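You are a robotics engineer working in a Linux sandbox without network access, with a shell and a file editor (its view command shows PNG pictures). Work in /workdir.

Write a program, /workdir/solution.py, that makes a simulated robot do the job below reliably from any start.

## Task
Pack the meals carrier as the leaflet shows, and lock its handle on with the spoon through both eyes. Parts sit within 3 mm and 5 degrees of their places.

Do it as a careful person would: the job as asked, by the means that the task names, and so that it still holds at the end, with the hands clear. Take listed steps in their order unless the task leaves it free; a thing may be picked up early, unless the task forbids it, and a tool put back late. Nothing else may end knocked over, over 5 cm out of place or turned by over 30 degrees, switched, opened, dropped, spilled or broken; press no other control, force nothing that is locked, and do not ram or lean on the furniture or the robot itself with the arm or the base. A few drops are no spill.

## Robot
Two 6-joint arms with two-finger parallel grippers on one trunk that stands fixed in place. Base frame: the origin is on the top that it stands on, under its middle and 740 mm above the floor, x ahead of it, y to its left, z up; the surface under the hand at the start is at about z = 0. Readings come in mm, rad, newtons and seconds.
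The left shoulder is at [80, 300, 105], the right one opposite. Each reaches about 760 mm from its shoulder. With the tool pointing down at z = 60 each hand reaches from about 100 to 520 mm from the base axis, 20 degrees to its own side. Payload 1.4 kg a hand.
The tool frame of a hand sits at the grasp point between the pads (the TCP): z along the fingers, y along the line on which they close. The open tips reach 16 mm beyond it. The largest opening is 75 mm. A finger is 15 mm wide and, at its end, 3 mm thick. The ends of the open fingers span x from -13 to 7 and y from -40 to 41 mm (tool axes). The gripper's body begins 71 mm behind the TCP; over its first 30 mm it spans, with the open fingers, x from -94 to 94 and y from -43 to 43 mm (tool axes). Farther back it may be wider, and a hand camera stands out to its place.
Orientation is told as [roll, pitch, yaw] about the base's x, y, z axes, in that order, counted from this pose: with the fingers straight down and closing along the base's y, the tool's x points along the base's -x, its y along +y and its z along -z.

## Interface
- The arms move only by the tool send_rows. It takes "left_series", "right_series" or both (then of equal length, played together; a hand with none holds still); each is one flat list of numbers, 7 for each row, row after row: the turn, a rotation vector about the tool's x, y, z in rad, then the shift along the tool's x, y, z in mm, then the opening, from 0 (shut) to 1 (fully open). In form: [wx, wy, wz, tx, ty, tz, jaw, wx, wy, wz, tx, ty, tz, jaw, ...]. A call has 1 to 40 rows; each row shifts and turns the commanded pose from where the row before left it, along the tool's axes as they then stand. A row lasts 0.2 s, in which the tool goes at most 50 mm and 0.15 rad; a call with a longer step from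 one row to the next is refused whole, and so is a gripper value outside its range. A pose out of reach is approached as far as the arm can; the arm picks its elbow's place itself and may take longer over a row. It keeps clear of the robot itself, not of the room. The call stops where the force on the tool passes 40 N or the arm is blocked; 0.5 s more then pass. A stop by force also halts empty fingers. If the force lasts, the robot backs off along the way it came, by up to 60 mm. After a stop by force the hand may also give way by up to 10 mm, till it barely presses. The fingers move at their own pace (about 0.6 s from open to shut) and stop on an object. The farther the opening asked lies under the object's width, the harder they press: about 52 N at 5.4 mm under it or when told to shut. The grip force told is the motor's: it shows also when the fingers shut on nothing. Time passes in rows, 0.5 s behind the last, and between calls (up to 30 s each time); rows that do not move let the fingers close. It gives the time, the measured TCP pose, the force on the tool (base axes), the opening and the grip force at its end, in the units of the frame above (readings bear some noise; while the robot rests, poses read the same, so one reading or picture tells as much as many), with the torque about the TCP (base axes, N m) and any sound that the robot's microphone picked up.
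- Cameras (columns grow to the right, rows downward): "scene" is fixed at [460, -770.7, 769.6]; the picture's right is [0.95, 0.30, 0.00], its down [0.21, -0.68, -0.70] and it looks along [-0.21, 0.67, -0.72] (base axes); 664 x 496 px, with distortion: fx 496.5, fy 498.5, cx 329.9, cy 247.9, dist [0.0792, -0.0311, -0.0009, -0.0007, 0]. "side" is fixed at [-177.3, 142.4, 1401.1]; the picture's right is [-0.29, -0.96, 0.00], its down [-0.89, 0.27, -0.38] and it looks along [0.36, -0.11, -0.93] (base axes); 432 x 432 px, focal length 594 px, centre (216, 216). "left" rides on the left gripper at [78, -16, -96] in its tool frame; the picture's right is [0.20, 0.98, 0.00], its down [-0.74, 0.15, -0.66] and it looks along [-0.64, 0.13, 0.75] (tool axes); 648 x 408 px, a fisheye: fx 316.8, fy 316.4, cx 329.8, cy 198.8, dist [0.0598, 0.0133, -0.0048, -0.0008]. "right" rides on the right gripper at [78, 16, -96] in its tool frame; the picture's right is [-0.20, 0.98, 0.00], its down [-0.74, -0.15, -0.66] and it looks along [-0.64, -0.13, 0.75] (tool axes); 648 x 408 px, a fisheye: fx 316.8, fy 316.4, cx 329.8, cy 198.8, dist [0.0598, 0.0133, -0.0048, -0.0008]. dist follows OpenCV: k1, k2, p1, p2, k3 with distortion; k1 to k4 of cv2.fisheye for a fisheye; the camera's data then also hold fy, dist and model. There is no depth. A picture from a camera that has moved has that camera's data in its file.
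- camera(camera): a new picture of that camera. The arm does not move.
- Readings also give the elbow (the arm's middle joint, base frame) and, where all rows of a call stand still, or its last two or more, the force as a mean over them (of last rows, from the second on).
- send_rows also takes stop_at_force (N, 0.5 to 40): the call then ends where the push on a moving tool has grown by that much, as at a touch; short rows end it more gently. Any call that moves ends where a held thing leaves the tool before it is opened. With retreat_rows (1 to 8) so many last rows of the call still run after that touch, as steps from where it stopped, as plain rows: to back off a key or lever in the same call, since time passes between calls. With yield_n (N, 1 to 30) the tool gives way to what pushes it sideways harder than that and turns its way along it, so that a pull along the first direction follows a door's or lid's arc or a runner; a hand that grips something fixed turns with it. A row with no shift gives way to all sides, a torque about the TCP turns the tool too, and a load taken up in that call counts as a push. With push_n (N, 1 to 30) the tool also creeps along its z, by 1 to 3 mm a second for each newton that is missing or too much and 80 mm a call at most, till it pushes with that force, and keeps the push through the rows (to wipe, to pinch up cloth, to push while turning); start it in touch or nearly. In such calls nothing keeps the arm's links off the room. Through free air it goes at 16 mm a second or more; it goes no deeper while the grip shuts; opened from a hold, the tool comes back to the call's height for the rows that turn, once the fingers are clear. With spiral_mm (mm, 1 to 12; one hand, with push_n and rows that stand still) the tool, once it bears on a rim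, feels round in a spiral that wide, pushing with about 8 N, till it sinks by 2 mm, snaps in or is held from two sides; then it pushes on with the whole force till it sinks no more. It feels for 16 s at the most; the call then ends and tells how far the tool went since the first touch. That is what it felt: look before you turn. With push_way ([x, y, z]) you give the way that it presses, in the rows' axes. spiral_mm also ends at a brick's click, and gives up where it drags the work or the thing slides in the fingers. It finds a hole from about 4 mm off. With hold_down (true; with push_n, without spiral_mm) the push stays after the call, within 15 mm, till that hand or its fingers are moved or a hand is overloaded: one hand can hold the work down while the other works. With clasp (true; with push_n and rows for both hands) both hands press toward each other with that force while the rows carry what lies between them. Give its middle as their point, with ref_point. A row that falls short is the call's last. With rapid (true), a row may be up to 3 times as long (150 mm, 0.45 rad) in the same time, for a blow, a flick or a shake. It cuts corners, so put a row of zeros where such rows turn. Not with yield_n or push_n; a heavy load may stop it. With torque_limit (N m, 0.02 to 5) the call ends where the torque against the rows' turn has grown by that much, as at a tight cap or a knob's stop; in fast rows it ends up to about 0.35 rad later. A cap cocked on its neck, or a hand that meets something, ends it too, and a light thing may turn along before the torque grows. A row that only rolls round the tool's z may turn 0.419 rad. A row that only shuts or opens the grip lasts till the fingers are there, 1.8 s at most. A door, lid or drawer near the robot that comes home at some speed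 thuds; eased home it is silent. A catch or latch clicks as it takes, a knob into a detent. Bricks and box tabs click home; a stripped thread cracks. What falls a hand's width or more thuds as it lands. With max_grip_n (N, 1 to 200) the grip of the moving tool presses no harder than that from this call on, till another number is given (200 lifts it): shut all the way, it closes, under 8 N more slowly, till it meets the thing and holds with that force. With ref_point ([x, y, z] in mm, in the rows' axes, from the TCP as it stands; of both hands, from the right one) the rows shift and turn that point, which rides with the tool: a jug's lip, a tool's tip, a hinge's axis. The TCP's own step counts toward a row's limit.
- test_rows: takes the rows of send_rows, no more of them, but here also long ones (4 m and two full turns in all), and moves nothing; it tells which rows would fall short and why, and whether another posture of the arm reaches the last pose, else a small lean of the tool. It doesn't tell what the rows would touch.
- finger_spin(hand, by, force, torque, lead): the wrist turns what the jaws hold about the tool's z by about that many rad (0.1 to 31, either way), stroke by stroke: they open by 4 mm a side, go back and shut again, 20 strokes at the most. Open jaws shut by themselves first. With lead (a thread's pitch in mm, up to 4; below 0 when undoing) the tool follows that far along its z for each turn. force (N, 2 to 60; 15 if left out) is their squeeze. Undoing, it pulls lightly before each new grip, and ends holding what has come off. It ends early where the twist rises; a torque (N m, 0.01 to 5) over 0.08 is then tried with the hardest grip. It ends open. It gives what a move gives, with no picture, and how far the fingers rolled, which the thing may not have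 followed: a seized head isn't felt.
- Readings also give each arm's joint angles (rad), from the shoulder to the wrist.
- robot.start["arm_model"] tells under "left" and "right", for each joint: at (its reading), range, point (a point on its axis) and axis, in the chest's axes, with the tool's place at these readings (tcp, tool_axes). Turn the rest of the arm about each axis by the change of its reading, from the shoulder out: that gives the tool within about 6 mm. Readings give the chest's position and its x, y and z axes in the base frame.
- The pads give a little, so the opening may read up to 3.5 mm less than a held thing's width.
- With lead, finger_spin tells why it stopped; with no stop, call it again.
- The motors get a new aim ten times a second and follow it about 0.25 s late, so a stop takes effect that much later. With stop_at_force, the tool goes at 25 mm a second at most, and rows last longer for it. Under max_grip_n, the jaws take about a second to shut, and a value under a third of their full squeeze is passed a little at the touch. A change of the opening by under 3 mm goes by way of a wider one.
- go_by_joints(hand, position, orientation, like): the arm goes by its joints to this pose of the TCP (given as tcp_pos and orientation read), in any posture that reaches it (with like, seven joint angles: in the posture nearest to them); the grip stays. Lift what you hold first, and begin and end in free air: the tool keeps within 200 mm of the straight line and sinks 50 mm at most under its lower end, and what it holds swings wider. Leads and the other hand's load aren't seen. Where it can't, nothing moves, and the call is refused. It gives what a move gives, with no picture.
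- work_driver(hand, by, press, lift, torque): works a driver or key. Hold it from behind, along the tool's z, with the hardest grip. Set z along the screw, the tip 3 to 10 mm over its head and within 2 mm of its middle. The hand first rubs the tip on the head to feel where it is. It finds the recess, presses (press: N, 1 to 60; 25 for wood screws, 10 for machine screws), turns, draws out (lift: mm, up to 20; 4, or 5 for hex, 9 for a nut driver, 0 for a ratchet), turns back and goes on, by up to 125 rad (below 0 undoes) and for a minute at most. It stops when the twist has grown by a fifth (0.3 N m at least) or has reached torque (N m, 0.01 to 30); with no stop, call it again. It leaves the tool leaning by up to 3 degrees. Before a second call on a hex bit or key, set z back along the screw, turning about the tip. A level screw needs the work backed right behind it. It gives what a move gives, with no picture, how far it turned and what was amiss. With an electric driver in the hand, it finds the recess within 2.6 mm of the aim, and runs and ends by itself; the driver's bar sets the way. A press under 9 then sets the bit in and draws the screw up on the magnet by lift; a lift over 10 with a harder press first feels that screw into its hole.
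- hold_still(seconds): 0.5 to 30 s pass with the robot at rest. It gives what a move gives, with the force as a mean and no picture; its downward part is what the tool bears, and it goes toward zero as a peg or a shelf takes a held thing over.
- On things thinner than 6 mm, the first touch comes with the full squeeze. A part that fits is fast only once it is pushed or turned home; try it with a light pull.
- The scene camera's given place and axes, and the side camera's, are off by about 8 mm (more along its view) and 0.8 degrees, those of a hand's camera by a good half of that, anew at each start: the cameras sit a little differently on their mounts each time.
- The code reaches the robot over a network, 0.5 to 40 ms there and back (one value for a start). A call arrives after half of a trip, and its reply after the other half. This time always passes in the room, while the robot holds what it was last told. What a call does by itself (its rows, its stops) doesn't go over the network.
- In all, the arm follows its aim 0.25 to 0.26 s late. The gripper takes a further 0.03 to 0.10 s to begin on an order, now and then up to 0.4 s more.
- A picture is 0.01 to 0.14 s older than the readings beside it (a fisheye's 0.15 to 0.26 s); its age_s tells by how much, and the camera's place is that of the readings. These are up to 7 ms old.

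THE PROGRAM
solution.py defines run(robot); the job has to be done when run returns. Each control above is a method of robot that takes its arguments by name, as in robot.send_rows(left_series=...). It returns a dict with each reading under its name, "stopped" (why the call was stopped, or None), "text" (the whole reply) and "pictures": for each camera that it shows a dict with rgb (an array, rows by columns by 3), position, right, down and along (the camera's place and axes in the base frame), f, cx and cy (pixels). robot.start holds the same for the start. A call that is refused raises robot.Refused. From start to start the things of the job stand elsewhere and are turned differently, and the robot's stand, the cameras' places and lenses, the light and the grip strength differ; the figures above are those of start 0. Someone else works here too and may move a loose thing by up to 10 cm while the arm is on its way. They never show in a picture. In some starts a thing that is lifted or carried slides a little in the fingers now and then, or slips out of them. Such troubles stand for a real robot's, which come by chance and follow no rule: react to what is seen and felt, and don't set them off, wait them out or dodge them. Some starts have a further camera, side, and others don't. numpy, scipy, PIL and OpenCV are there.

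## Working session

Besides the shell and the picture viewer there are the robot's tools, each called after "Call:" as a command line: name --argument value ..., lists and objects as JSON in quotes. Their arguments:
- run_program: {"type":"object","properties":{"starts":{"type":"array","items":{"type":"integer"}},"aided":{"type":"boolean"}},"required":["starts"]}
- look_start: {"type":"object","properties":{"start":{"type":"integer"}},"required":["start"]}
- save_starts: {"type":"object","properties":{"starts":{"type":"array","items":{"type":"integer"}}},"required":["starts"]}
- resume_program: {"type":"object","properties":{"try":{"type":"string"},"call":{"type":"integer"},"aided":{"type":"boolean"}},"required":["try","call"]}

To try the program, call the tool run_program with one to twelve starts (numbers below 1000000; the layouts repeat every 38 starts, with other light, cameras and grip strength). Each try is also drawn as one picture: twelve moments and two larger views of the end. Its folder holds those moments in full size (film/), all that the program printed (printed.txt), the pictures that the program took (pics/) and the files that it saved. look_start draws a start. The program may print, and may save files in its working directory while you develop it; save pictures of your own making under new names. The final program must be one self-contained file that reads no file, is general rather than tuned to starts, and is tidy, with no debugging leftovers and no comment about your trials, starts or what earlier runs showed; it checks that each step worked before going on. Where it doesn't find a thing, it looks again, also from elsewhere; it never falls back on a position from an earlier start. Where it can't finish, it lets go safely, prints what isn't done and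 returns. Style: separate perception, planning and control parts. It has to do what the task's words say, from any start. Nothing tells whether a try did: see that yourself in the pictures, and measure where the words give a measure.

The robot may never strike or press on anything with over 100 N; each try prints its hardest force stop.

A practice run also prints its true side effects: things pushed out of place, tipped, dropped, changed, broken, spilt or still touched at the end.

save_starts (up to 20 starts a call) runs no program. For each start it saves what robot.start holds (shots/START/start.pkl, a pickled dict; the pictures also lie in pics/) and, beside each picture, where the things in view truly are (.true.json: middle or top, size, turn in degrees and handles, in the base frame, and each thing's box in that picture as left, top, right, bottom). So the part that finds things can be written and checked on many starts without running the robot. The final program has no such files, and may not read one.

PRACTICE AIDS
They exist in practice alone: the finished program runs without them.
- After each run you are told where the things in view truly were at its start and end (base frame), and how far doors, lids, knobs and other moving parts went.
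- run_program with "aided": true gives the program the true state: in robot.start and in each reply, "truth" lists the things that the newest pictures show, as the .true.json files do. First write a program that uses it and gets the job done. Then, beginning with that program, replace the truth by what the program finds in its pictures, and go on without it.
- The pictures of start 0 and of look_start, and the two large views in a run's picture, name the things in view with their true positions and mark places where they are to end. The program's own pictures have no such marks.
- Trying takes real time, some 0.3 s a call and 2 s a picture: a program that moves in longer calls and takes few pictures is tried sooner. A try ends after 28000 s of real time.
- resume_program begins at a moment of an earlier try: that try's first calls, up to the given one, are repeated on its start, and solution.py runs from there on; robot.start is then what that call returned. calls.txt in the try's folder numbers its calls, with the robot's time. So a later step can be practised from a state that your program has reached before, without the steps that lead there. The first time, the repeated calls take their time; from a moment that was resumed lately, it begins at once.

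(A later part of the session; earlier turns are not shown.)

```bash
cd /workdir && cat src/40_belief.py src/42_sight.py; cat dev/lib.py dev/askewtest.py dev/tr dev/ed.py
```

```text
# =============================================================================
# Perception: one Kalman filter over the arms' errors, the cameras and the parts
# =============================================================================

LINK_MASSES = ((0.15, (0, 0, 0)), (1.47, (0, 0, 130)), (0.98, (-54, 0, 121)),
               (0.47, (0, 0, 60)), (0.40, (0, 0, 36)), (0.70, (0, 0, 80)))
# A joint is off its reading by an offset, by flex and play under its load, and by slack that comes and goes.
ERROR_MEAN = 1e-3 * np.array([[0] * 6, [0, 0.45, 0.45, 3, 3, 3], [0, 0, 0, 1.8, 1.8, 0], [0] * 6]).ravel()
SLACK = 1e-3 * np.array([2, 2.2, 2.2, 4, 4, 4])
ERROR_SPREAD = np.r_[1e-3 * np.array([6, 6, 12, 45, 45, 45, 0, 0.5, 0.5, 3, 3, 0, 0, 1, 1, 1.5, 1.5, 0]), SLACK]
MOUNT_SPREAD = (2.7, 2.7, 4.8, 0.005, 0.005, 0.005)

# The bounds of free travel, and by how much more an arm may be off while it is not gauged.
Room = namedtuple("Room", "right left far slop")
UNSEEN_ROOM = Room(right=-430, left=430, far=550, slop=20)


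def on_table(shift_spread, turn_spread=0.0):
    """The spread of something that can only slide and turn on its support."""
    return shift_spread, shift_spread, 0.0, 0.0, 0.0, turn_spread


def error_terms(hand, q):
    """The matrix that turns an arm's error parameters into joint angles."""
    links, twists, torque = link_poses(hand, q), joint_twists(hand, q), np.zeros(6)
    for k, (mass, centre) in enumerate(LINK_MASSES):
        weight = -9.81 * mass * UP
        torque[:k + 1] += (np.r_[weight, np.cross(apply(links[k], centre), weight)] @ twists)[:k + 1] / 1000
    return np.hstack([np.eye(6), np.diag(torque), np.diag(np.tanh(torque / 0.05)), np.eye(6)])


class Belief:
    """A tree of uncertain poses with their joint covariance. The root, None, is the table."""

    def __init__(self, readings):
        self.parent, self.local, self.slot = {}, {}, {}
        self.covariance = np.zeros((0, 0))
        self.errors = {hand: ERROR_MEAN.copy() for hand in HANDS}
        self.joints = {hand: q for hand, (q, _) in readings.items()}
        self.gap, self.terms = {}, {}
        self.room = UNSEEN_ROOM
        self.tried = []  # hands and postures at which the step under way has been tried
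        for hand in HANDS:
            self.parent.update({hand + " base": None, hand: hand + " base", hand + " camera": hand})
            self.local.update({hand + " base": pose(), hand + " camera": camera_mount(hand)})
        self.doubt_all()
        self.track(readings)

    def doubt_all(self):
        """Keep the estimates, but trust them no more than before the first picture."""
        for name in self.things:
            self._reset(name, on_table(5, 0.03 if SHAPES[name].symmetry else 0))
        for hand in HANDS:
            base = hand + " base"
            self._reset(base, (3, 3, 3, 0.005, 0.005, 0.005))
            self._reset(hand, ERROR_SPREAD)
            self._reset(hand + " camera", MOUNT_SPREAD)
            # An arm is zeroed in the middle of its work space: there the offsets hardly displace the tool.
            middle = np.array([400, 300 * SIDE[hand], 110.0])
            twists = joint_twists(hand, solve_joints(hand, pose(FINGERS_DOWN, middle)))
            rows = np.zeros((6, len(self.covariance)))
            rows[:, self.slot[base]] = adjoint(pose(p=middle))
            rows[:3, self.slot[hand][:6]] = -(adjoint(pose(p=-middle)) @ twists)[:3]
            self._substitute(self.slot[base], rows)

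    def _reset(self, name, spread):
        if name not in self.slot:
            self.slot[name] = len(self.covariance) + np.arange(len(spread))
            self.covariance = np.pad(self.covariance, (0, len(spread)))
        self.covariance[self.slot[name]] = self.covariance[:, self.slot[name]] = 0
        self.loosen(name, spread)

    def _substitute(self, slot, rows):
        change = np.eye(len(self.covariance))
        change[slot] = rows
        self.covariance = change @ self.covariance @ change.T

    def put(self, name, local, spread, parent=None):
        """Forget what was known of a thing and believe it here, in its parent's axes."""
        self.parent[name], self.local[name] = parent, local
        self._reset(name, spread)

    def forget(self, name):
        """Count a thing as missing; its last pose on the table stays as a hint."""
        if name in self.things:
            self.local[name] = self.pose(name)
            del self.parent[name]

    def loosen(self, name, spread, axes=None):
        """Admit that a thing may have moved; the spread is told in its own axes, or in others given in them."""
        noise = np.diag(np.square(spread))
        if axes is not None:
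            noise = adjoint(axes) @ noise @ adjoint(axes).T
        self.covariance[np.ix_(self.slot[name], self.slot[name])] += noise

    def attach(self, name, parent):
        """From now on the thing moves with another parent."""
        self.local[name], rows = self.relation(parent, name)
        self.parent[name] = parent
        self._substitute(self.slot[name], rows)

    def stand(self, name, height):
        """Take it that a thing stands upright at this height in its parent's axes."""
        T, H = self.relation(self.parent[name], name)
        information = np.diag([0, 0, 1e2, 1e6, 1e6, 0])
        self.absorb(H, information, information @ log_pose(inverse(T) @ upright(T, height)), 0)

    def track(self, readings):
        """Take new joint and jaw readings; motion renews the joints' slack."""
        for hand, (q, gap) in readings.items():
            moved = np.abs(q - self.joints[hand])
            kept, slack = np.exp(-moved / 0.15 - moved.max() / 0.6), self.slot[hand][-6:]
            self.errors[hand][-6:] *= kept
            self.covariance[slack] *= kept[:, None]
            self.covariance[:, slack] *= kept
            self.covariance[slack, slack] += (1 - kept**2) * SLACK**2
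            self.joints[hand], self.gap[hand], self.terms[hand] = q, gap, error_terms(hand, q)

    def open_room(self):
        """Once the parts are found, the work place reaches about an arm's length to each side of their middle."""
        ys = np.array([self.pose(name)[1, 3] for name in PARTS if name in self.things])
        self.room = Room(right=min(UNSEEN_ROOM.right, ys.mean() - 615, ys.min() - 80),
                         left=max(UNSEEN_ROOM.left, ys.mean() + 540, ys.max() + 80), far=740, slop=0)

    def imagine(self, **joints):
        """A copy to plan with, in which the named arms have other postures."""
        other = copy.copy(self)
        other.parent, other.local, other.gap = dict(self.parent), dict(self.local), dict(self.gap)
        other.joints = {**self.joints, **joints}
        return other

    def with_thing(self, name, local, parent=None):
        """A copy to plan with, in which a thing is elsewhere."""
        other = self.imagine()
        other.parent[name], other.local[name] = parent, local
        return other

    @property
    def readings(self):
        return {hand: (self.joints[hand], self.gap[hand]) for hand in HANDS}

    @property
    def things(self):
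        return [name for name in SHAPES if self.parent.get(name, name) in (None, *self.parent)]

    @property
    def missing(self):
        return [name for name in SHAPES if name not in self.parent]

    @property
    def askew(self):
        """The parts, but for the spoon, that lean, lie or stand on something else."""
        return [name for name in PARTS[:-1] if self.parent.get(name, name) is None
                and (tilt_of(self.local[name]) > 0.09 or self.local[name][2, 3] > 6)]

    def held_by(self, hand):
        return next((name for name in self.things if self.parent[name] == hand), None)

    def bias(self, hand):
        return self.terms[hand] @ self.errors[hand]

    def links(self, hand, q):
        """True poses of the links and the tool when the joints read q."""
        return [self.local[hand + " base"] @ T for T in link_poses(hand, q + self.bias(hand))]

    def joints_for(self, hand, tool):
        """The joint readings at which the tool truly has this pose, or None."""
        q = solve_joints(hand, inverse(self.local[hand + " base"]) @ tool)
        return None if q is None else q - self.bias(hand)

    def pose(self, name):
        if name is None:
            return pose()
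        if name in HANDS:
            return self.links(name, self.joints[name])[-1]
        return self.pose(self.parent[name]) @ self.local[name]

    def _jacobian(self, name):
        J = np.zeros((6, len(self.covariance)))
        while name is not None:
            if name in HANDS:
                twists = joint_twists(name, self.joints[name] + self.bias(name))
                J[:, self.slot[name]] = adjoint(self.local[name + " base"]) @ twists @ self.terms[name]
            else:
                J[:, self.slot[name]] = adjoint(self.pose(name))
            name = self.parent[name]
        return J

    def relation(self, viewer, name):
        """A thing's pose in the viewer's axes, and how the state's errors twist it in its own."""
        T = self.pose(name)
        return inverse(self.pose(viewer)) @ T, adjoint(inverse(T)) @ (self._jacobian(name) - self._jacobian(viewer))

    def absorb(self, H, information, pull, noise):
        """Update by evidence about the twist H x, given in information form."""
        cross = self.covariance @ H.T
        gain = cross @ np.linalg.inv(np.eye(6) + information @ (H @ cross + noise))
        step = gain @ pull
        self.covariance -= gain @ information @ cross.T
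        self.covariance = (self.covariance + self.covariance.T) / 2
        for name, slot in self.slot.items():
            if name in HANDS:
                self.errors[name] += step[slot]
            else:
                self.local[name] = self.local[name] @ exp_twist(step[slot])


# =============================================================================
# Perception: what a hand camera's picture adds to the belief
# =============================================================================

View = namedtuple("View", "hand picture readings")
GOOD_SUPPORT, LEAST_POINTS = 0.5, 24
RNG = np.random.default_rng(0)


def in_view(belief, hand, picture, points, but=()):
    """Which points, given in a hand camera's axes, its picture shows; the things named hide none."""
    camera = belief.pose(hand + " camera")
    world, eye = apply(camera, points), camera[:3, 3]
    shown = picture.contains(picture.project(points)) & (points[:, 2] > 10) & ~MAST.hides(world, eye)
    for arm in HANDS:
        links = belief.links(arm, belief.joints[arm])
        to_tool = inverse(links[-1])
        shown &= ~gripper_hides(apply(to_tool, world), apply(to_tool, eye), belief.gap[arm])
        shown &= ~balls_hide(link_balls(links), world, eye)
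        if arm != hand:
            shown &= ~balls_hide(palm_balls(arm, links[-1]), world, eye)
    for name in belief.things:
        if name not in but:
            to_thing = inverse(belief.pose(name))
            shown[shown] = ~SHAPES[name].hides(apply(to_thing, world[shown]), apply(to_thing, eye))
    return shown


def visible_edges(belief, hand, picture, name, seen_pose):
    shape = SHAPES[name]
    shown = in_view(belief, hand, picture, apply(seen_pose, shape.points), [name])
    shown &= ~shape.hides(shape.points, inverse(seen_pose)[:3, 3])
    return shape.points[shown], shape.tangents[shown]


def fit_noise(name):
    """How far a fit may be off, however sharp it looks. The thin spoon tells next to nothing of its roll."""
    roll = adjoint(shift(z=(SPOON_BOTTOM + SPOON_TOP) / 2))[:, 3] * (0.1 if name == "spoon" else 0)
    return np.diag(np.square([0.15, 0.15, 0.2, 0.002, 0.002, 0.001])) + np.outer(roll, roll)


def match(belief, view, name):
    """Fit a thing to a picture within the belief's spread."""
    expected, H = belief.relation(view.hand + " camera", name)
    fit = Fit(view.picture, expected, H @ belief.covariance @ H.T + fit_noise(name),
              lambda seen_pose: visible_edges(belief, view.hand, view.picture, name, seen_pose), RNG)
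    return fit, H


def admit_disturbance(belief, name, size=1.0):
    """Allow for a slide along the pads, a shift in the frame or a nudge on the table."""
    turn = 0.1 if SHAPES[name].symmetry else 0
    if belief.parent[name] in HANDS:
        slide = [1, 0.25, 1, 0.005, 0.07, 0.005] if name == "spoon" else [3, 0.7, 3, 0.015, 0.07, 0.015]
        belief.loosen(name, size * np.array(slide), inverse(belief.local[name]))
    elif belief.parent[name] == "frame" or name in belief.askew:
        belief.loosen(name, size * np.array([4, 1, 0, 0, 0, 0.01] if name == "spoon" else [4, 4, 4, 0.07, 0.07, turn]))
    else:
        belief.loosen(name, size * np.array(on_table(6, turn)))


def foresee_droop(belief, hold, looks):
    """Pinched at one end, the spoon slowly tips from its first hold: by the next look as much as by each of those so far."""
    so_far, bowl = -rotvec((inverse(hold) @ belief.local["spoon"])[:3, :3])[1], shift(SPOON_BOWL, 0, SPOON_TOP)
    step = np.clip((so_far + 0.008) / (looks + 3), 0, 0.012)
    belief.local["spoon"] = belief.local["spoon"] @ bowl @ pose(rot_y(-step)) @ inverse(bowl)


def explain(belief, views, name, disturbance):
    """Fit a thing to views in turn, allowing for a disturbance: the mean support, the fits and the belief after them."""
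    trial, fits = copy.deepcopy(belief), []
    admit_disturbance(trial, name, disturbance)
    for view in views:
        fit, H = match(trial, view, name)
        fit.dev = (trial.imagine(), view, name, fit, disturbance)  # DEV
        if len(fit.points) >= LEAST_POINTS:
            fits.append(fit)
            end_on = name == "spoon" and belief.parent[name] == view.hand  # weak fits mislead there
            if fit.support > GOOD_SUPPORT + 0.25 * end_on:
                trial.absorb(H, fit.information, fit.pull, fit_noise(name))
    return sum(fit.support * len(fit.points) for fit in fits) / max(1, sum(len(fit.points) for fit in fits)), fits, trial


def observe(belief, views, name, loose=True):
    """Update the belief by a thing's edges in views of one moment: True if seen, False if missing, None if they can't tell."""
    def best_order(size):
        return max((explain(belief, order, name, size) for order in itertools.permutations(views)), key=lambda entry: entry[0])

    support, fits, after = best_order(0) if belief.parent[name] in HANDS else explain(belief, views, name, 0)
    for size, enough in ((1.0, 0.88 if belief.parent[name] in HANDS else 0.75), (2.5, 0.66)):
        if loose and fits and support < enough:
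            wider = best_order(size)
            chance_gain = max(0.08 if belief.parent[name] else 0.14, 12 / sum(len(fit.points) for fit in fits))
            if wider[0] > max(support + chance_gain, GOOD_SUPPORT + 0.1):
                support, fits, after = wider
    [DEV.fit(*fit.dev) for fit in fits]  # DEV
    if any(fit.support > GOOD_SUPPORT for fit in fits):
        vars(belief).update(vars(after))
        return True
    plain = min(65, 0.35 * len(SHAPES[name].points))
    return False if any(len(fit.points) > plain and np.linalg.norm(fit.expected[:3, 3]) < 500 for fit in fits) else None


def observe_fingers(belief, view):
    """The wide open fingers show how the camera sits on its hand."""
    if view.readings[view.hand][1] < FULL_GAP - 1:
        return
    expected, H = belief.relation(view.hand + " camera", view.hand)
    noise = np.diag(np.square([0.4, 0.2, 0.4, 0.002, 0.002, 0.002]))
    fit = Fit(view.picture, expected, H @ belief.covariance @ H.T + noise, lambda _: finger_edges(), RNG)
    if fit.support > 0.7:
        belief.absorb(H, fit.information, fit.pull, noise)
import glob,pickle,time,sys
for f in sorted(glob.glob('/workdir/src/*.py'))+['/workdir/dev/mont.py','/workdir/dev/truth.py','/workdir/dev/devtools.py']: exec(compile(open(f).read(),f,'exec'))
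np.set_printoptions(precision=2,suppress=True,linewidth=170)
def load_views(r,ks=range(12)):
    S=[pickle.load(open(r+'/s%03d.pkl'%k,'rb')) for k in ks]
    for s in S:
        if 'png' in s: s['pic']['rgb']=cv2.imdecode(s['png'],1)
    return [View(s['hand'],Picture(s['pic']),s['readings']) for s in S],S
def belief_of(s):
    b=Belief(s['readings']);b.__dict__.update(s['belief']);b.room=Room(*b.room);b.covariance=b.covariance.astype(float);return b
def ck(r,k):
    B=pickle.load(open(r+'/ck%d.pkl'%k,'rb'))[0];b=Belief({h:(HOME,75.) for h in HANDS});b.__dict__.update(B,room=Room(*B['room']));return b
def rundir(n,s): return glob.glob('/workdir/runs/%03d_start%d'%(n,s))[0]
def crop(r,k,name='frame',pt=(0,0,205),half=(100,70),z=4,over=False):
    (v,),(s,)=load_views(r,[k]);b=belief_of(s);c=v.picture.project(apply(b.relation(v.hand+' camera',name)[0],pt))
    if over: return cv2.resize(cv2.getRectSubPix(cv2.imread(r+'/v%03d.jpg'%k)[...,::-1].copy(),(4*half[0],4*half[1]),tuple(2*c+.5)),None,fx=z/2,fy=z/2)
    return cv2.resize(cv2.getRectSubPix(v.picture.rgb,(2*half[0],2*half[1]),tuple(np.rint(c))),None,fx=z,fy=z,interpolation=cv2.INTER_CUBIC)
def around(r,ks,pt,size=300,px=260,cols=5):
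    V,S=load_views(r,ks);b=belief_of(S[-1]);ims=[]
    for k,v in zip(ks,V):
        b.track(v.readings);P=apply(inverse(b.pose(v.hand+' camera')),[pt]);d=np.linalg.norm(P);c=v.picture.project(P)[0];w=int(317*size/d)
        if v.picture.contains(c) and P[0,2]>0:
            ims.append(cv2.putText(cv2.resize(cv2.getRectSubPix(v.picture.rgb,(w,w),tuple(c)),(px,px),interpolation=cv2.INTER_CUBIC),'%d%s %d'%(k,v.hand[0],d),(3,14),0,.5,(255,255,0)))
    ims+=[ims[0]*0]*(-len(ims)%cols);cv2.imwrite('/workdir/dev/a.png',np.vstack([np.hstack(ims[i:i+cols]) for i in range(0,len(ims),cols)])[...,::-1])
exec(open('/workdir/dev/lib.py').read())
def show(b,names):
    for n in names: print(n,ps(b.pose(n)) if n in b.things else None, apply(b.pose(n),(0,0,110 if n=='frame' else 24)) if n in b.things else '')
if sys.argv[1]=='132':
    r=rundir(23,132);V,S=load_views(r,range(93,101));b=belief_of(S[-1])
    last=np.array([b.local['empty tin'][:2,3]]);print(last);c=np.array([last.min(0)-220,last.max(0)+220])
    b.forget('spoon')
    t=time.time();find_missing(b,V,c,(SURE,));print('upright',time.time()-t,b.missing);find_missing(b,V,c,(0.62,),True);print(time.time()-t);show(b,['empty tin','spoon'])
else:
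    r=rundir(20,107);V,S=load_views(r,range(18));b=Belief(V[0].readings)
    for v in V[:2]: b.track(v.readings);observe_fingers(b,v)
    b.track(V[-1].readings);DEV.quiet=True
    find_missing(b,V,TABLE_CORNERS,(SURE,LIKELY));gauge(b,V);print(b.missing);DEV.quiet=False
    t=time.time();find_missing(b,V,TABLE_CORNERS,(0.62,),True);print(time.time()-t);show(b,PARTS)
pickle.dump(dict(b.__dict__,room=tuple(b.room)),open('dev/askew%s.pkl'%sys.argv[1],'wb'))
#!/bin/bash
# tr run start from to [level 0: events, 1: +fits, 2: +steps]
f=/workdir/runs/$(printf %03d $1)_start$2/trace.txt
case ${5:-0} in 0) p='step \|   #\|guess';; 1) p='step \|guess';; *) p='^$';; esac
awk -v a=${3:-0} -v b=${4:-99999} '$1>=a && $1<=b' $f | grep -v "None {'stops so" | grep -v "$p" | sed 's/ trim .*//; s/  */ /g' | cut -c1-${W:-120}
def sub(f,a,b):
    f='/workdir/'+f;s=open(f).read();assert a in s,(f,a);open(f,'w').write(s.replace(a,b))
def between(f,a,z,b):
    f='/workdir/'+f;s=open(f).read();i=s.index(a);j=s.index(z,i) if z else len(s);open(f,'w').write(s[:i]+b+s[j:])
```

```bash
cd /workdir && cat src/20_models.py; cat dev/devtools.py
```

```text
# =============================================================================
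# Models: the shapes of the parts and of the robot
# =============================================================================

SKIN = 0.2  # solids hide this much less than they fill, so that their own edges stay in view


class Hull:
    """A convex solid."""

    def __init__(self, corners):
        planes = np.unique(ConvexHull(corners).equations.round(6), axis=0)
        self.normals, self.offsets = planes[:, :3].T, planes[:, 3]

    def distance(self, points):
        return (points @ self.normals + self.offsets).max(-1)

    def hides(self, points, eye):
        rate = (eye - points) @ self.normals + 1e-9
        t = -(points @ self.normals + self.offsets + SKIN) / rate
        return np.where(rate < 0, t, 0).max(1, initial=0) < np.where(rate > 0, t, 1).min(1, initial=1)


class Box(Hull):
    def __init__(self, xs, ys, zs):
        corners = np.array(list(itertools.product(xs, ys, zs)), float)
        super().__init__(corners)
        self.middle, self.half = corners.mean(0), np.ptp(corners, axis=0) / 2

    def distance(self, points):
        excess = np.abs(points - self.middle) - self.half
        return np.linalg.norm(np.maximum(excess, 0), axis=-1) + np.minimum(excess.max(-1), 0)


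class Tube:
    """An upright tube, or a full cylinder if it has no bore."""

    def __init__(self, radius, bottom, top, bore=-np.inf):
        self.radius, self.bottom, self.top, self.bore = radius, bottom, top, bore

    def distance(self, points):
        r, z = np.hypot(points[..., 0], points[..., 1]), points[..., 2]
        a, b = np.maximum(r - self.radius, self.bore - r), np.maximum(z - self.top, self.bottom - z)
        return np.hypot(np.maximum(a, 0), np.maximum(b, 0)) + np.minimum(np.maximum(a, b), 0)

    def hides(self, points, eye):
        ray = eye - points + 1e-9
        ends = (np.array([self.bottom + SKIN, self.top - SKIN]) - points[:, 2:]) / ray[:, 2:]
        first, last = np.clip(np.sort(ends, axis=1), 0, 1).T
        nearest = np.clip(-(points * ray)[:, :2].sum(1) / (ray * ray)[:, :2].sum(1), first, last)
        r = [np.linalg.norm((points + t[:, None] * ray)[:, :2], axis=1) for t in (nearest, first, last)]
        return (first < last) & (r[0] < self.radius - SKIN) & (np.maximum(r[1], r[2]) > self.bore + SKIN)


class Shape:
    """A rigid thing: edge points with tangents, the solids that fill it, and its footprint's radius."""

    def __init__(self, edges, solids, radius, symmetry=0.0):
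        edges = np.vstack(edges)
        self.points, self.tangents = edges[:, :3], edges[:, 3:]
        self.solids, self.radius = solids, radius
        self.symmetry = symmetry  # the least turn that leaves it looking the same; 0 if round

    def distance(self, points):
        return np.min([solid.distance(points) for solid in self.solids], axis=0)

    def hides(self, points, eye):
        return np.any([solid.hides(points, eye) for solid in self.solids], axis=0)


def ellipse(x, a, b, z, angles):
    c, s = np.cos(angles), np.sin(angles)
    return np.c_[x + a * c, b * s, z + 0 * c, unit(np.c_[-a * s, b * c, 0 * c])]


def circle(radius, z, count):
    return ellipse(0, radius, radius, z, np.arange(count) * 2 * np.pi / count)


def polyline(corners, counts):
    """So many edge points on each side; one count more than sides closes the line."""
    corners, sides = np.array(corners, float), []
    for a, b, count in zip(corners, np.roll(corners, -1, 0), counts):
        inset = min(0.3, 1.5 / np.linalg.norm(b - a))
        t = np.linspace(inset, 1 - inset, count)[:, None]
        sides.append(np.c_[a + t * (b - a), np.tile(unit(b - a), (count, 1))])
    return np.vstack(sides)


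def flat_polyline(corners, z, counts):
    return polyline([(x, y, z) for x, y in corners], counts)


def twice(edges):
    """The edges and their copy after half a turn."""
    return np.vstack([edges, edges * (-1, -1, 1, -1, -1, 1)])


TIN_RADIUS, TIN_BORE, TIN_HEIGHT, TIN_FOOT = 52.0, 49.65, 47.0, 5.5
TIN_FLOOR, FOOD_LEVEL, PICKLE_LEVEL = 5.0, 25.0, 20.0
STRAP_INSIDE, STRAP_OUTSIDE, STRAP_TOP = 57.1, 60.1, 221.0
EYE_BOTTOM, EYE_TOP = 202.0, 208.0
SPOON_TIP, SPOON_BOWL, SPOON_BOTTOM, SPOON_TOP = -104.0, 83.0, 24.0, 26.4
SPOON_LYING = pose(rot_y(-0.021), (0, 0, -21.8))  # on the bare table; its own axes are those of its rest


def tin_shape(level):
    edges = [circle(TIN_RADIUS, TIN_HEIGHT, 72), circle(TIN_BORE, TIN_HEIGHT, 72), circle(TIN_RADIUS, TIN_FOOT, 36)]
    return Shape(edges, [Tube(TIN_RADIUS, TIN_FOOT, TIN_HEIGHT, TIN_BORE), Tube(TIN_BORE, 0, level)], TIN_RADIUS)


def frame_shape():
    edges, solids = [circle(56, 9.5, 72), circle(50.6, 9.5, 48)], [Tube(56, 0, 9.5, 50.6), Tube(56, 0, 4)]
    strap = [(-10, 10), (-10, 213), (-5, STRAP_TOP), (5, STRAP_TOP), (10, 213), (10, 10)]
    eye = [(-6.2, EYE_BOTTOM), (6.2, EYE_BOTTOM), (6.2, EYE_TOP), (-6.2, EYE_TOP)]
    for x in (STRAP_INSIDE, STRAP_OUTSIDE):
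        edges.append(twice(polyline([(x, y, z) for y, z in strap], (24, 3, 3, 3, 24))))
        edges.append(twice(polyline([(x, y, z) for y, z in eye], (4, 2, 4, 2))))
    for xs in ((STRAP_INSIDE, STRAP_OUTSIDE), (-STRAP_INSIDE, -STRAP_OUTSIDE)):
        solids += [Box(xs, (-10, 10), (0, EYE_BOTTOM)), Box(xs, (-6.2, 6.2), (EYE_TOP, STRAP_TOP)),
                   Box(xs, (-10, -6.2), (0, 213)), Box(xs, (6.2, 10), (0, 213))]
    return Shape(edges, solids, 61, np.pi)


def handle_shape():
    plate = [(10, -38), (10, -16), (70, -16), (70, 16), (10, 16), (10, 38), (-10, 38)]
    slot = [(55.45, -11.4), (61.6, -11.4), (61.6, 11.4), (55.45, 11.4)]
    edges = [twice(flat_polyline(plate, 3, (5, 14, 8, 14, 5, 4))), twice(flat_polyline(slot, 3, (2, 5, 2, 5)))]
    solids = [Box((-70, 70), (-16, 16), (0, 3)), Box((-10, 10), (-38, 38), (0, 3)),
              Box((-8, 8), (-23, 23), (44, 60)), Box((-3, 3), (-35, 35), (48, 56)),
              Box((-3, 3), (30, 37), (0, 52)), Box((-3, 3), (-37, -30), (0, 52))]
    return Shape(edges, solids, 72, np.pi)


def spoon_shape():
    shank = [(60, 4.5), (-94, 4.5), (SPOON_TIP, 1.8), (SPOON_TIP, -1.8), (-94, -4.5), (60, -4.5)]
    zs = (SPOON_BOTTOM, SPOON_TOP)
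    edges = [flat_polyline(shank, z, (24, 3, 2, 3, 24)) for z in zs]
    edges += [polyline([(SPOON_TIP, y, z) for z in zs], [2]) for y in (-1.8, 1.8)]
    edges.append(ellipse(SPOON_BOWL, 21, 14.5, 26.6, np.linspace(-2.75, 2.75, 52)))
    return Shape(edges, [Hull([(x, y, z) for x, y in shank for z in zs]), Box((64, 102), (-13, 13), zs)], 104, 2 * np.pi)


def rest_shape():
    top = flat_polyline([(47, -20), (57, -20), (57, 20), (47, 20)], SPOON_BOTTOM, (3, 8, 3, 8))
    base = flat_polyline([(60, -20), (60, 20), (-60, 20)], 5, (8, 24))
    solids = [Box((-60, 60), (-20, 20), (0, 5)), Box((47, 57), (-20, 20), (0, SPOON_BOTTOM)),
              Box((-57, -47), (-20, 20), (0, SPOON_BOTTOM))]
    return Shape([twice(top), twice(base)], solids, 64, np.pi)


def leaflet_shape():
    face = [(-210.4, -96, 5), (210.4, -96, 5), (210.4, 54, 266), (-210.4, 54, 266)]
    stand = [(x, y, 0) for x in (-210.4, 210.4) for y in (-96, 96)]
    return Shape([polyline(face, (50, 40, 50, 40))], [Hull(face + stand)], 232, 2 * np.pi)


SHAPES = {
    "frame": frame_shape(),
    "rice tin": tin_shape(FOOD_LEVEL),
    "dal tin": tin_shape(FOOD_LEVEL),
    "curry tin": tin_shape(FOOD_LEVEL),
    "empty tin": tin_shape(TIN_FLOOR),
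    "cup": Shape([circle(23.8, 27, 52), circle(22.9, 27, 52)],
                 [Tube(23.8, 0, 27, 22.9), Tube(23.8, 0, PICKLE_LEVEL)], 24),
    "lid": Shape([circle(53.4, 7.5, 80), circle(18, 24, 28)], [Tube(53.4, 4, 7.5), Tube(18, 0, 24)], 54),
    "handle": handle_shape(),
    "spoon": spoon_shape(),
    "rest": rest_shape(),
    "leaflet": leaflet_shape(),
}
TINS = ("rice tin", "dal tin", "curry tin", "empty tin")
PACKING_ORDER = TINS + ("cup", "lid", "handle", "spoon")
PARTS = ("frame",) + PACKING_ORDER
MAST = Shape([circle(48, 45, 8)], [Tube(54, 0, 140), Tube(34, 0, 1500)], 54)
ARM_FOOT = Shape([circle(36, 68, 8)], [Box((-36, 36), (-100, 100), (0, 68))], 107)

# A finger in tool axes, y counted from its pad.
FINGER_OUTLINE = [(8.24, 19.1, -46.15), (8.36, 9.76, -24.15), (8.04, 6.06, -14.15), (8.16, 4.29, -4.15),
                  (8.21, 1.41, 11.35), (7.6, -1.17, 11.35), (-2.66, -1.25, 11.35), (-16.61, -1.15, -4.15),
                  (-34.87, 0.16, -24.15), (-47.55, 1.0, -38.15)]
# Its cross-sections: z, back and front x, thickness.
FINGER_SECTIONS = np.array([(-66, -90, 10, 25), (-50, -88, 10, 24), (-44, -62, 9, 20), (-36, -47, 9, 16),
                            (-22, -35, 9, 11), (-10, -24, 8, 7), (0, -15, 8, 5), (7, -12, 8, 4), (14, -9, 8, 4)])
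FINGER = Hull([(x, y, z) for z, back, front, thick in FINGER_SECTIONS
               for x in (back - 1, front + 1.5) for y in (-2.5, thick + 1)])
RAIL = Box((-96, 8), (-48, 48), (-88, -66))


def finger_edges():
    edges = polyline(FINGER_OUTLINE, (8, 4, 4, 5, 3, 4, 6, 6, 4)) + (0, FULL_GAP / 2, 0, 0, 0, 0)
    edges = np.vstack([edges, edges * (1, -1, 1, 1, -1, 1)])
    return edges[:, :3], edges[:, 3:]


def gripper_hides(points, eye, gap):
    """Which points, in tool axes, the fingers and their rail hide from an eye."""
    hidden = RAIL.hides(points, eye)
    for mirror in ((1, 1, 1), (1, -1, 1)):
        hidden |= FINGER.hides(points * mirror - (0, gap / 2, 0), eye * mirror - (0, gap / 2, 0))
    return hidden


def camera_mount(hand):
    s = SIDE[hand]
    axes = [[0.2029 * s, 0.9792, 0], [-0.7386, 0.1531 * s, -0.6565], [-0.6428, 0.1332 * s, 0.7544]]
    return pose(rot(rotvec(np.transpose(axes))), (78.2, -16.2 * s, -96.7))


# Balls are rows of x, y, z and radius.
FINGER_BALLS = np.array([(x, thick / 2, z, thick / 2) for z, back, front, thick in FINGER_SECTIONS
                         for x in np.linspace(back + thick / 2, front - thick / 2, 4)])
LINK_BALLS = (
    np.array([(0, 0, -60, 50), (20, 0, 0, 50)]),
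    np.array([(0, 0, z, 36) for z in (55, 100, 145, 190)] + [(0, 0, 230, 44), (0, 0, 264, 48)]),
    np.array([(-50, 0, 40, 46)] + [(-60, 0, z, 36) for z in (80, 120, 160, 200)] + [(-60, 0, 245, 44)]),
    np.array([(-50, 0, 25, 34), (-45, 0, 74, 36), (-80, 0, 74, 36)]),
    np.array([(0, 0, 0, 38), (0, 0, 35, 33), (0, 0, 60, 32)]),
)
RAIL_BALLS = np.array([(x, y, -78, 9) for x in np.linspace(-87, -7, 7) for y in np.linspace(-36, 36, 6)])
CAMERA_BALLS = np.array([(86, -18, -106, 22)] + [(x, -0.18 * (x + 15), -111, 8) for x in range(-10, 70, 12)])


def moved_balls(T, balls):
    return np.concatenate([apply(T, balls[:, :3]), balls[:, 3:]], axis=1)


def finger_balls(tool, gap):
    balls = FINGER_BALLS + (0, gap / 2, 0, 0)
    return moved_balls(tool, np.vstack([balls, balls * (1, -1, 1, 1)]))


def palm_balls(hand, tool):
    return moved_balls(tool, np.vstack([RAIL_BALLS, CAMERA_BALLS * (1, SIDE[hand], 1, 1)]))


def link_balls(links):
    return np.vstack([moved_balls(T, balls) for T, balls in zip(links, LINK_BALLS)])


def balls_hide(balls, points, eye):
    ray, centres = points - eye, balls[:, :3] - eye
    length = np.linalg.norm(ray, axis=1, keepdims=True)
    ahead = ray @ centres.T / length
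    t = np.clip(ahead, 0, length)
    return ((centres**2).sum(1) - 2 * t * ahead + t**2 < balls[:, 3] ** 2).any(1)


import pickle,time
np.set_printoptions(precision=2,suppress=True,linewidth=170)
TRUE={'frame':'carrier frame','rice tin':'boiled rice tin','dal tin':'dal tin','curry tin':'chicken curry tin','empty tin':'empty tin','cup':'pickle cup','lid':'carrier lid','handle':'carrier handle','spoon':'locking spoon','rest':'spoon rest','leaflet':'leaflet'}
def true_pose(t): return pose(rot_z(np.radians(t['yaw'])),(*t['centre'][:2],0))
def true_belief(T):
    b=Belief({h:(HOME,75.) for h in HANDS})
    for n,k in TRUE.items():
        if k in T: b.put(n,true_pose(T[k]),on_table(1))
    if T: b.open_room()
    return b
import os,traceback,sys,builtins
def ps(T): return '[%.1f %.1f %.1f | %.1f %.1f y%.1f]'%(*T[:3,3],*np.degrees(T[:2,2]),np.degrees(yaw_of(T)))
class DEV:
    truth={};n=0;t=0;log=[];quiet=False;save=False;calls=0;out=None;steps=[];fits=[];sites=[];gates=[];ck=0;moved={};keys=set()
    def note(*a):
        if DEV.out: builtins.print('%4.0f'%DEV.t,*a,file=DEV.out,flush=True)
        elif not DEV.quiet: builtins.print(*a)
    def site(tot,m,c): DEV.sites.append((tot,'tot %.1f %s %s'%(tot,' '.join('%s(%d,%d,%d)'%(n[:5],*T[:2,3],np.degrees(yaw_of(T))) for n,T in m),np.round(c,1))))
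    def reply(arm,r):
        DEV.t=r['t'];DEV.log.append((r['t'],arm.hand,arm.aim.copy(),arm.belief.joints[arm.hand].copy(),r[arm.hand+'_force'],r[arm.hand+'_finger_gap'],arm.belief.held_by(arm.hand)))
        ex={k:v for k,v in r.items() if k not in DEV.keys and 'mean' not in k and 'allow a turn' not in k and 'so far' not in k}
        if ex or r['stopped']: print('REPLY t=%.1f'%r['t'],r['stopped'],ex)
    gl=[];lk=''
    def looks(n,t,f): DEV.lk=' t%.2f'%np.mean(t or [0])+(' f%.2f/%d'%(np.median(f),len(f)) if f else '')
    def guess(n,s,g,m):
        DEV.note('  guess',n,'s%.2f (%d,%d) m%.2f%s'%(s,*g[:2,3],m,DEV.lk));DEV.lk=''
    def found(c):
        b=c.belief;DEV.note('FOUND',' '.join('%s(%d,%d,%d)'%(n[:5],*b.pose(n)[:2,3],np.degrees(yaw_of(b.pose(n))))+('~%.0f'%np.hypot(*(b.pose(n)[:2,3]-DEV.truth[TRUE[n]]['centre'][:2])) if TRUE[n] in DEV.truth else '') for n in b.things),'missing',b.missing)
    def step(arm,miss,way,turn,step,steer,count):
        DEV.steps.append((DEV.t,arm.hand,arm.belief.held_by(arm.hand),miss,way,turn.copy(),step,steer,count,arm.trim.copy(),arm.posture))
        DEV.note('      step',arm.hand[0],int(step),'S' if steer else 'P',way.round(1),'miss',miss.round(1),'turn %.0f'%(1e3*np.linalg.norm(turn)),'trim',arm.trim[:3].round(1))
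    def gate(miss,a): DEV.gates.append((miss,a));DEV.note('  gate',miss.round(1),'%.0f'%(a*1e3))
    def errand(n,p):
        if DEV.sites: DEV.note('layout',min(DEV.sites)[1]);DEV.sites=[]
        DEV.note('ERRAND',n,'seat' if p is None else ps(p))
    def fit(b,v,n,f,dist):
        if DEV.quiet: return
        k=getattr(v.picture,'k',-1)
        if not f.count: DEV.note('   #%d %s %s nofit'%(k,v.hand[0],n));return
        d=log_pose(inverse(f.expected)@f.pose);T=b.pose(v.hand+' camera')@f.pose
        rel=ps(inverse(b.pose('frame'))@T) if n!='frame' and 'frame' in b.parent and np.linalg.norm((T-b.pose('frame'))[:2,3])<(200 if n=='spoon' else 105) else 'W'+ps(T)
        DEV.note('   #%d %s %-9s n%d sup %.2f z%.1f d %.1f/%.1f'%(k,v.hand[0],n,f.count,f.support,f.surprise,np.linalg.norm(d[:3]),np.degrees(np.linalg.norm(d[3:]))),rel,'DIST%.1f'%dist if dist else '')
        DEV.fits.append((k,v.hand,n,b.parent[n],f.count,f.support,f.surprise,d,dist))
        if DEV.save:
            if not hasattr(v.picture,'im'): v.picture.im=cv2.resize(v.picture.rgb,None,fx=2,fy=2,interpolation=cv2.INTER_CUBIC)
            for p,h in zip(v.picture.project(apply(f.pose,f.dbg[0])),f.dbg[-1]): cv2.circle(v.picture.im,tuple(np.rint(p*2+.5).astype(int).tolist()),1,(255,255,0) if h>.5 else (255,0,255),-1)
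            cv2.imwrite('v%03d.jpg'%k,v.picture.im[...,::-1],[1,80])
    def seated(p,n):
        t,f=DEV.truth.get(TRUE[n]),DEV.truth.get(TRUE['frame'])
        DEV.note('SEATED',n,'%.2f'%seat_error(p.belief,n),ps(p.belief.local[n]),*(('true',apply(inverse(true_pose(f)),t['centre']).round(1),t.get('tilt'),f['centre'],f['yaw']) if t else ()))
    def checkpoint(j):
        DEV.note('== ck%d call %d'%(DEV.ck,DEV.calls))
        B=dict(j.belief.__dict__,room=tuple(j.belief.room))
        pickle.dump((B,{h:{k:v for k,v in a.__dict__.items() if k not in('robot','belief')} for h,a in j.crew.arms.items()},{k:v for k,v in j.__dict__.items() if k not in('crew','belief')},DEV.calls,DEV.n,DEV.ck,DEV.truth,DEV.keys,RNG.bit_generator.state),open('ck%d.pkl'%DEV.ck,'wb'));DEV.ck+=1
class Spy:
    def __init__(s,r): s.r=r;s.start=r.start;s.Refused=r.Refused
    def __getattr__(s,k):
        def f(**a):
            DEV.calls+=1;o=getattr(s.r,k)(**a)
            for t in o.get('truth') or []: DEV.truth[t['name']]=t
            if k=='camera': DEV.pic=o['pictures'][a['camera']]
            return o
        return f
_snap=Crew.snap
def snap(s,h):
    v=_snap(s,h);v.picture.k=DEV.n
    pickle.dump(dict(hand=h,pic={k:x for k,x in DEV.pic.items() if k!='rgb'},png=cv2.imencode('.jpg',DEV.pic['rgb'],[1,97])[1],readings=v.readings,belief=dict(s.belief.__dict__,room=tuple(s.belief.room),covariance=s.belief.covariance.astype(np.float32)),truth=DEV.truth,t=DEV.t,call=DEV.calls),open('s%03d.pkl'%DEV.n,'wb'));DEV.n+=1
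    return v
Crew.snap=snap
def restore(robot,path):
    B,A,J,DEV.calls,DEV.n,DEV.ck,DEV.truth,DEV.keys,RNG.bit_generator.state=pickle.load(open(path,'rb'))
    robot.start=pickle.load(open('/workdir/shots/0/start.pkl','rb'));j=Job(robot);j.belief.__dict__.update(B,room=Room(*B['room']));j.__dict__.update(J)
    for h in HANDS: j.crew.arms[h].__dict__.update(A[h])
    return j
_run=run
def print(*a,**k):
    builtins.print(*a,**k)
    if DEV.out: DEV.note('!!',*a)
def run(robot):
    DEV.keys=set(robot.start)|{'stopped','text','truth','pictures'};DEV.out=open('trace.txt','w');DEV.save=True
    for t in robot.start.get('truth') or []: DEV.truth[t['name']]=t
    t0=time.time()
    try: _run(Spy(robot))
    except Exception: print('EXC',[(f.name,f.lineno) for f in traceback.extract_tb(sys.exc_info()[2])],repr(sys.exc_info()[1]));DEV.note(traceback.format_exc())
    pickle.dump((DEV.log,DEV.steps,DEV.fits,DEV.gates),open('log.pkl','wb'));print('END t=%.0f real %.0f cpu %.0f pics %d calls %d'%(DEV.t,time.time()-t0,time.process_time(),DEV.n,DEV.calls))
```

View /workdir/dev/a.png

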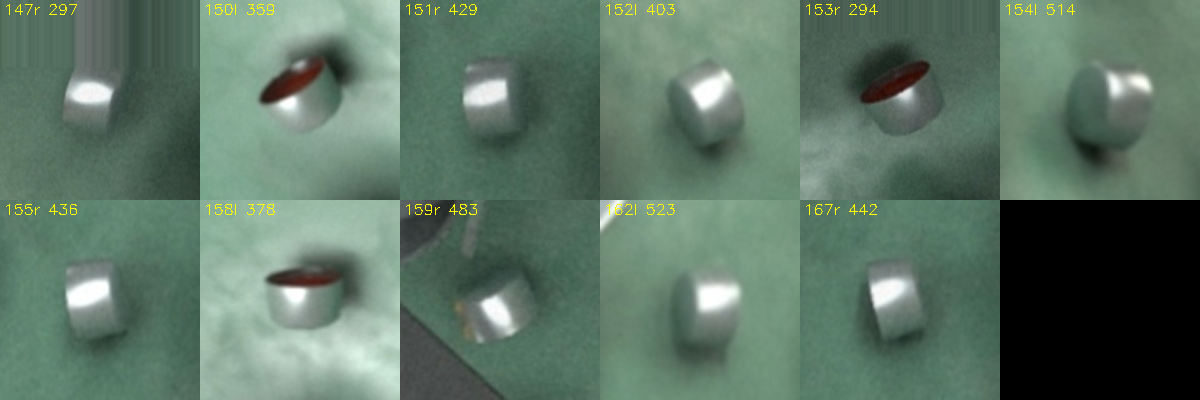

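```bash
cd /workdir && export OMP_NUM_THREADS=1 OPENBLAS_NUM_THREADS=1; cat dev/seatstat.py; python dev/seatstat.py 24; python dev/seatstat.py 23; python dev/seatstat.py 22
```

```text
import re,glob,sys,numpy as np
np.set_printoptions(precision=1,suppress=True)
R={}
for f in sorted(glob.glob('/workdir/runs/%03d_*/trace.txt'%int(sys.argv[1]))):
    last={};g=None
    for l in open(f):
        m=re.search(r'#\d+ . (\w+).*? n\d+ .*\d \[([^|]*)\|',l)
        if m: last[m[1]]=np.array(m[2].split(),float)
        if ' gate ' in l: g=dict(last)
        m=re.search(r'held \[([^|]*)\|',l)
        if m: h=np.array(m[1].split(),float)
        m=re.search(r'SEATED (\w+).*?\[([^|]*)\|',l)
        if m and g: R.setdefault('tin' if m[1] in 'rice dal curry empty' else m[1],[]).append((g[m[1]][:2],h[:2],np.array(m[2].split(),float)[:2]));g=None
for k,v in R.items():
    v=np.array(v);n=lambda x:np.percentile(np.linalg.norm(x,axis=1),[50,90,100])
    print(k,len(v),'gate',n(v[:,0]),'gate->held',n(v[:,1]-v[:,0]),'held->end',n(v[:,2]-v[:,1]),'held',n(v[:,1]),'end',n(v[:,2]))
tin 48 gate [0.8 1.5 2.4] gate->held [1.4 2.1 3.4] held->end [0.3 0.7 1.2] held [1.1 1.7 1.9] end [1.  1.7 2.2]
cup 12 gate [0.8 1.4 2. ] gate->held [1.1 2.1 2.3] held->end [0.3 1.  1.3] held [1.2 1.6 1.8] end [1.2 2.1 2.3]
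lid 11 gate [0.8 1.9 2. ] gate->held [1.2 1.9 2. ] held->end [0.2 0.4 0.4] held [1.4 1.7 1.7] end [1.4 1.7 1.8]
handle 11 gate [0.5 1.2 1.4] gate->held [1.1 2.2 2.3] held->end [0.2 0.3 0.7] held [0.9 1.3 1.4] end [0.9 1.3 1.3]
spoon 11 gate [26.9 27.5 27.9] gate->held [7.6 8.5 9.3] held->end [1.1 1.7 3. ] held [19.2 19.7 20.7] end [18.3 19.  19.7]
tin 47 gate [0.9 1.5 2. ] gate->held [1.2 1.8 2.5] held->end [0.3 0.7 2.4] held [1.  1.6 1.8] end [1.  1.6 2. ]
cup 11 gate [1.1 1.8 2.3] gate->held [1.  1.6 2.1] held->end [0.4 0.6 0.9] held [0.9 1.5 1.9] end [0.9 1.2 2. ]
lid 11 gate [0.8 1.6 1.9] gate->held [0.9 1.8 2. ] held->end [0.3 1.  1.3] held [1.  1.3 1.6] end [0.7 1.1 1.4]
handle 11 gate [0.7 1.5 1.6] gate->held [1.2 1.7 2.2] held->end [0.1 0.3 1.2] held [1.  1.3 1.4] end [1.1 1.2 1.4]
spoon 12 gate [26.1 27.5 27.6] gate->held [7.5 8.7 8.8] held->end [0.8 2.7 3.5] held [19.  19.7 20.9] end [19.1 19.4 19.5]
```

```bash
cd /workdir && grep -n "ERRAND spoon\|!!" runs/024_start133/trace.txt | head -20; t=$(grep "ERRAND spoon" runs/024_start133/trace.txt | head -1 | awk '{print $1}'); dev/tr 24 133 $t 9999 1 | grep -v " lid \| handle \| frame " | tail -70
```

```text
718: 616 ERRAND spoon seat
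849: 776 !! Setback: the spoon does not sit right
856: 800 !! The carrier is packed and locked.
857: 800 !! END t=800 real 1413 cpu 164 pics 146 calls 602
 616 == ck8 call 501
 616 ERRAND spoon seat
 623 #122 r spoon n133 sup 0.94 z1.5 d 2.1/0.7 W[441.3 -123.1 0.1 | -0.5 0.2 y-102.3] 
 623 #122 r rest n71 sup 0.83 z1.9 d 1.0/0.1 W[441.6 -120.4 -0.2 | -0.0 -0.0 y77.7] 
 627 #123 r spoon n133 sup 0.89 z1.4 d 1.1/0.4 W[441.2 -122.6 -0.1 | -0.3 0.2 y-102.3] 
 631 #124 r spoon n133 sup 0.87 z0.5 d 0.6/0.4 W[441.2 -122.3 0.0 | -0.4 0.1 y-102.2] 
 631 gate [ 0.6 0.1 -0.1] 3
 634 right grip 27.2
 641 #125 r spoon n105 sup 0.85 z0.5 d 1.0/0.7 W[442.1 -123.6 78.2 | -0.7 0.3 y-102.0] 
 641 cost 0.1
 654 #126 l spoon n42 sup 0.78 z5.0 d 13.0/25.0 [-184.3 11.8 179.9 | 0.3 -24.2 y-179.8] 
 660 #127 r spoon n106 sup 0.75 z1.5 d 0.9/0.7 [-183.2 -0.1 179.0 | 0.2 -0.3 y179.9] 
 660 #128 l spoon n128 sup 0.89 z2.4 d 2.7/4.7 [-183.2 2.2 178.6 | 0.2 -5.2 y179.9] 
 671 #129 l spoon n50 sup 0.67 z0.9 d 0.9/0.0 [-167.1 -0.3 180.0 | -0.1 -0.1 y180.0] 
 676 #130 r spoon n106 sup 0.71 z1.6 d 1.0/0.7 [-167.1 -0.7 180.6 | -0.4 0.5 y-179.9] 
 676 #131 l spoon n103 sup 0.95 z1.5 d 2.2/4.8 [-167.5 1.9 179.7 | -0.1 -4.9 y-180.0] 
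 676 gate [ 0.2 -0.2 -0.1] 3
 698 #132 l spoon n45 sup 0.69 z2.2 d 5.3/11.6 [-50.8 -4.2 180.2 | -0.0 11.8 y-180.0] 
 704 #133 r spoon n86 sup 0.63 z2.3 d 1.4/3.2 [-50.5 0.5 181.7 | -0.8 3.7 y-179.8] 
 704 #134 l spoon n97 sup 0.90 z0.8 d 1.0/2.0 [-50.9 2.2 180.1 | 0.3 -1.3 y-179.8] 
 704 gate [-0.4 2. -0.1] 11
 718 #135 l spoon n51 sup 0.76 z2.6 d 5.8/11.5 [-28.0 -5.2 180.2 | 0.4 11.5 y179.9] 
 726 #137 l spoon n94 sup 0.89 z1.0 d 0.3/0.7 [-26.9 0.9 180.6 | 0.4 -0.3 y179.9] 
 726 #136 r spoon n86 sup 0.54 z1.8 d 1.1/3.2 [-26.9 -0.6 180.7 | 0.5 3.5 y-179.9] 
 726 gate [-0.7 0.6 -0. ] 9
 735 #138 l spoon n60 sup 0.74 z2.8 d 6.5/12.6 [-19.4 -6.2 180.4 | -0.1 12.5 y179.7] 
 743 #139 r spoon n75 sup 0.54 z1.9 d 0.9/1.9 [-18.7 -0.8 181.0 | -0.7 2.1 y179.8] 
 743 #140 l spoon n92 sup 0.83 z1.2 d 1.0/1.3 [-19.1 0.1 179.5 | 0.3 -0.9 y179.8] 
 743 held [-19.0 -0.4 179.5 | 0.3 0.2 y179.8]
 757 #141 l spoon n61 sup 0.71 z2.5 d 4.6/11.1 [-16.4 -5.4 178.3 | 0.0 11.0 y-179.7] 
 764 #142 r spoon n99 sup 0.60 z0.9 d 1.4/1.8 [-16.2 -1.5 178.1 | -0.0 1.8 y-179.9] 
 764 #143 l spoon n132 sup 0.86 z1.0 d 0.8/1.2 [-16.1 0.0 178.0 | 0.0 -1.3 y-179.6] 
 776 SEATED spoon 1.02 [-16.0 0.1 178.0 | 0.0 0.0 y-179.8] true [-16. 0.2 201. ] 0 [251.0, 159.0, 110.0] 87.0
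 776 !! Setback: the spoon does not sit right
 776 == ck9 call 594
 787 #144 l spoon n123 sup 0.85 z0.9 d 0.4/0.3 [-16.4 0.0 178.1 | -0.1 0.3 y-179.7] 
 796 #145 r spoon n96 sup 0.75 z1.3 d 1.1/1.4 [-16.6 0.9 178.2 | -0.1 -1.4 y-179.8] 
 796 SEATED spoon 0.83 [-16.5 0.2 178.0 | -0.0 0.0 y-179.8] true [-16. 0.2 201. ] 0 [251.0, 159.0, 110.0] 87.0
 800 !! The carrier is packed and locked.
 800 !! END t=800 real 1413 cpu 164 pics 146 calls 602
```

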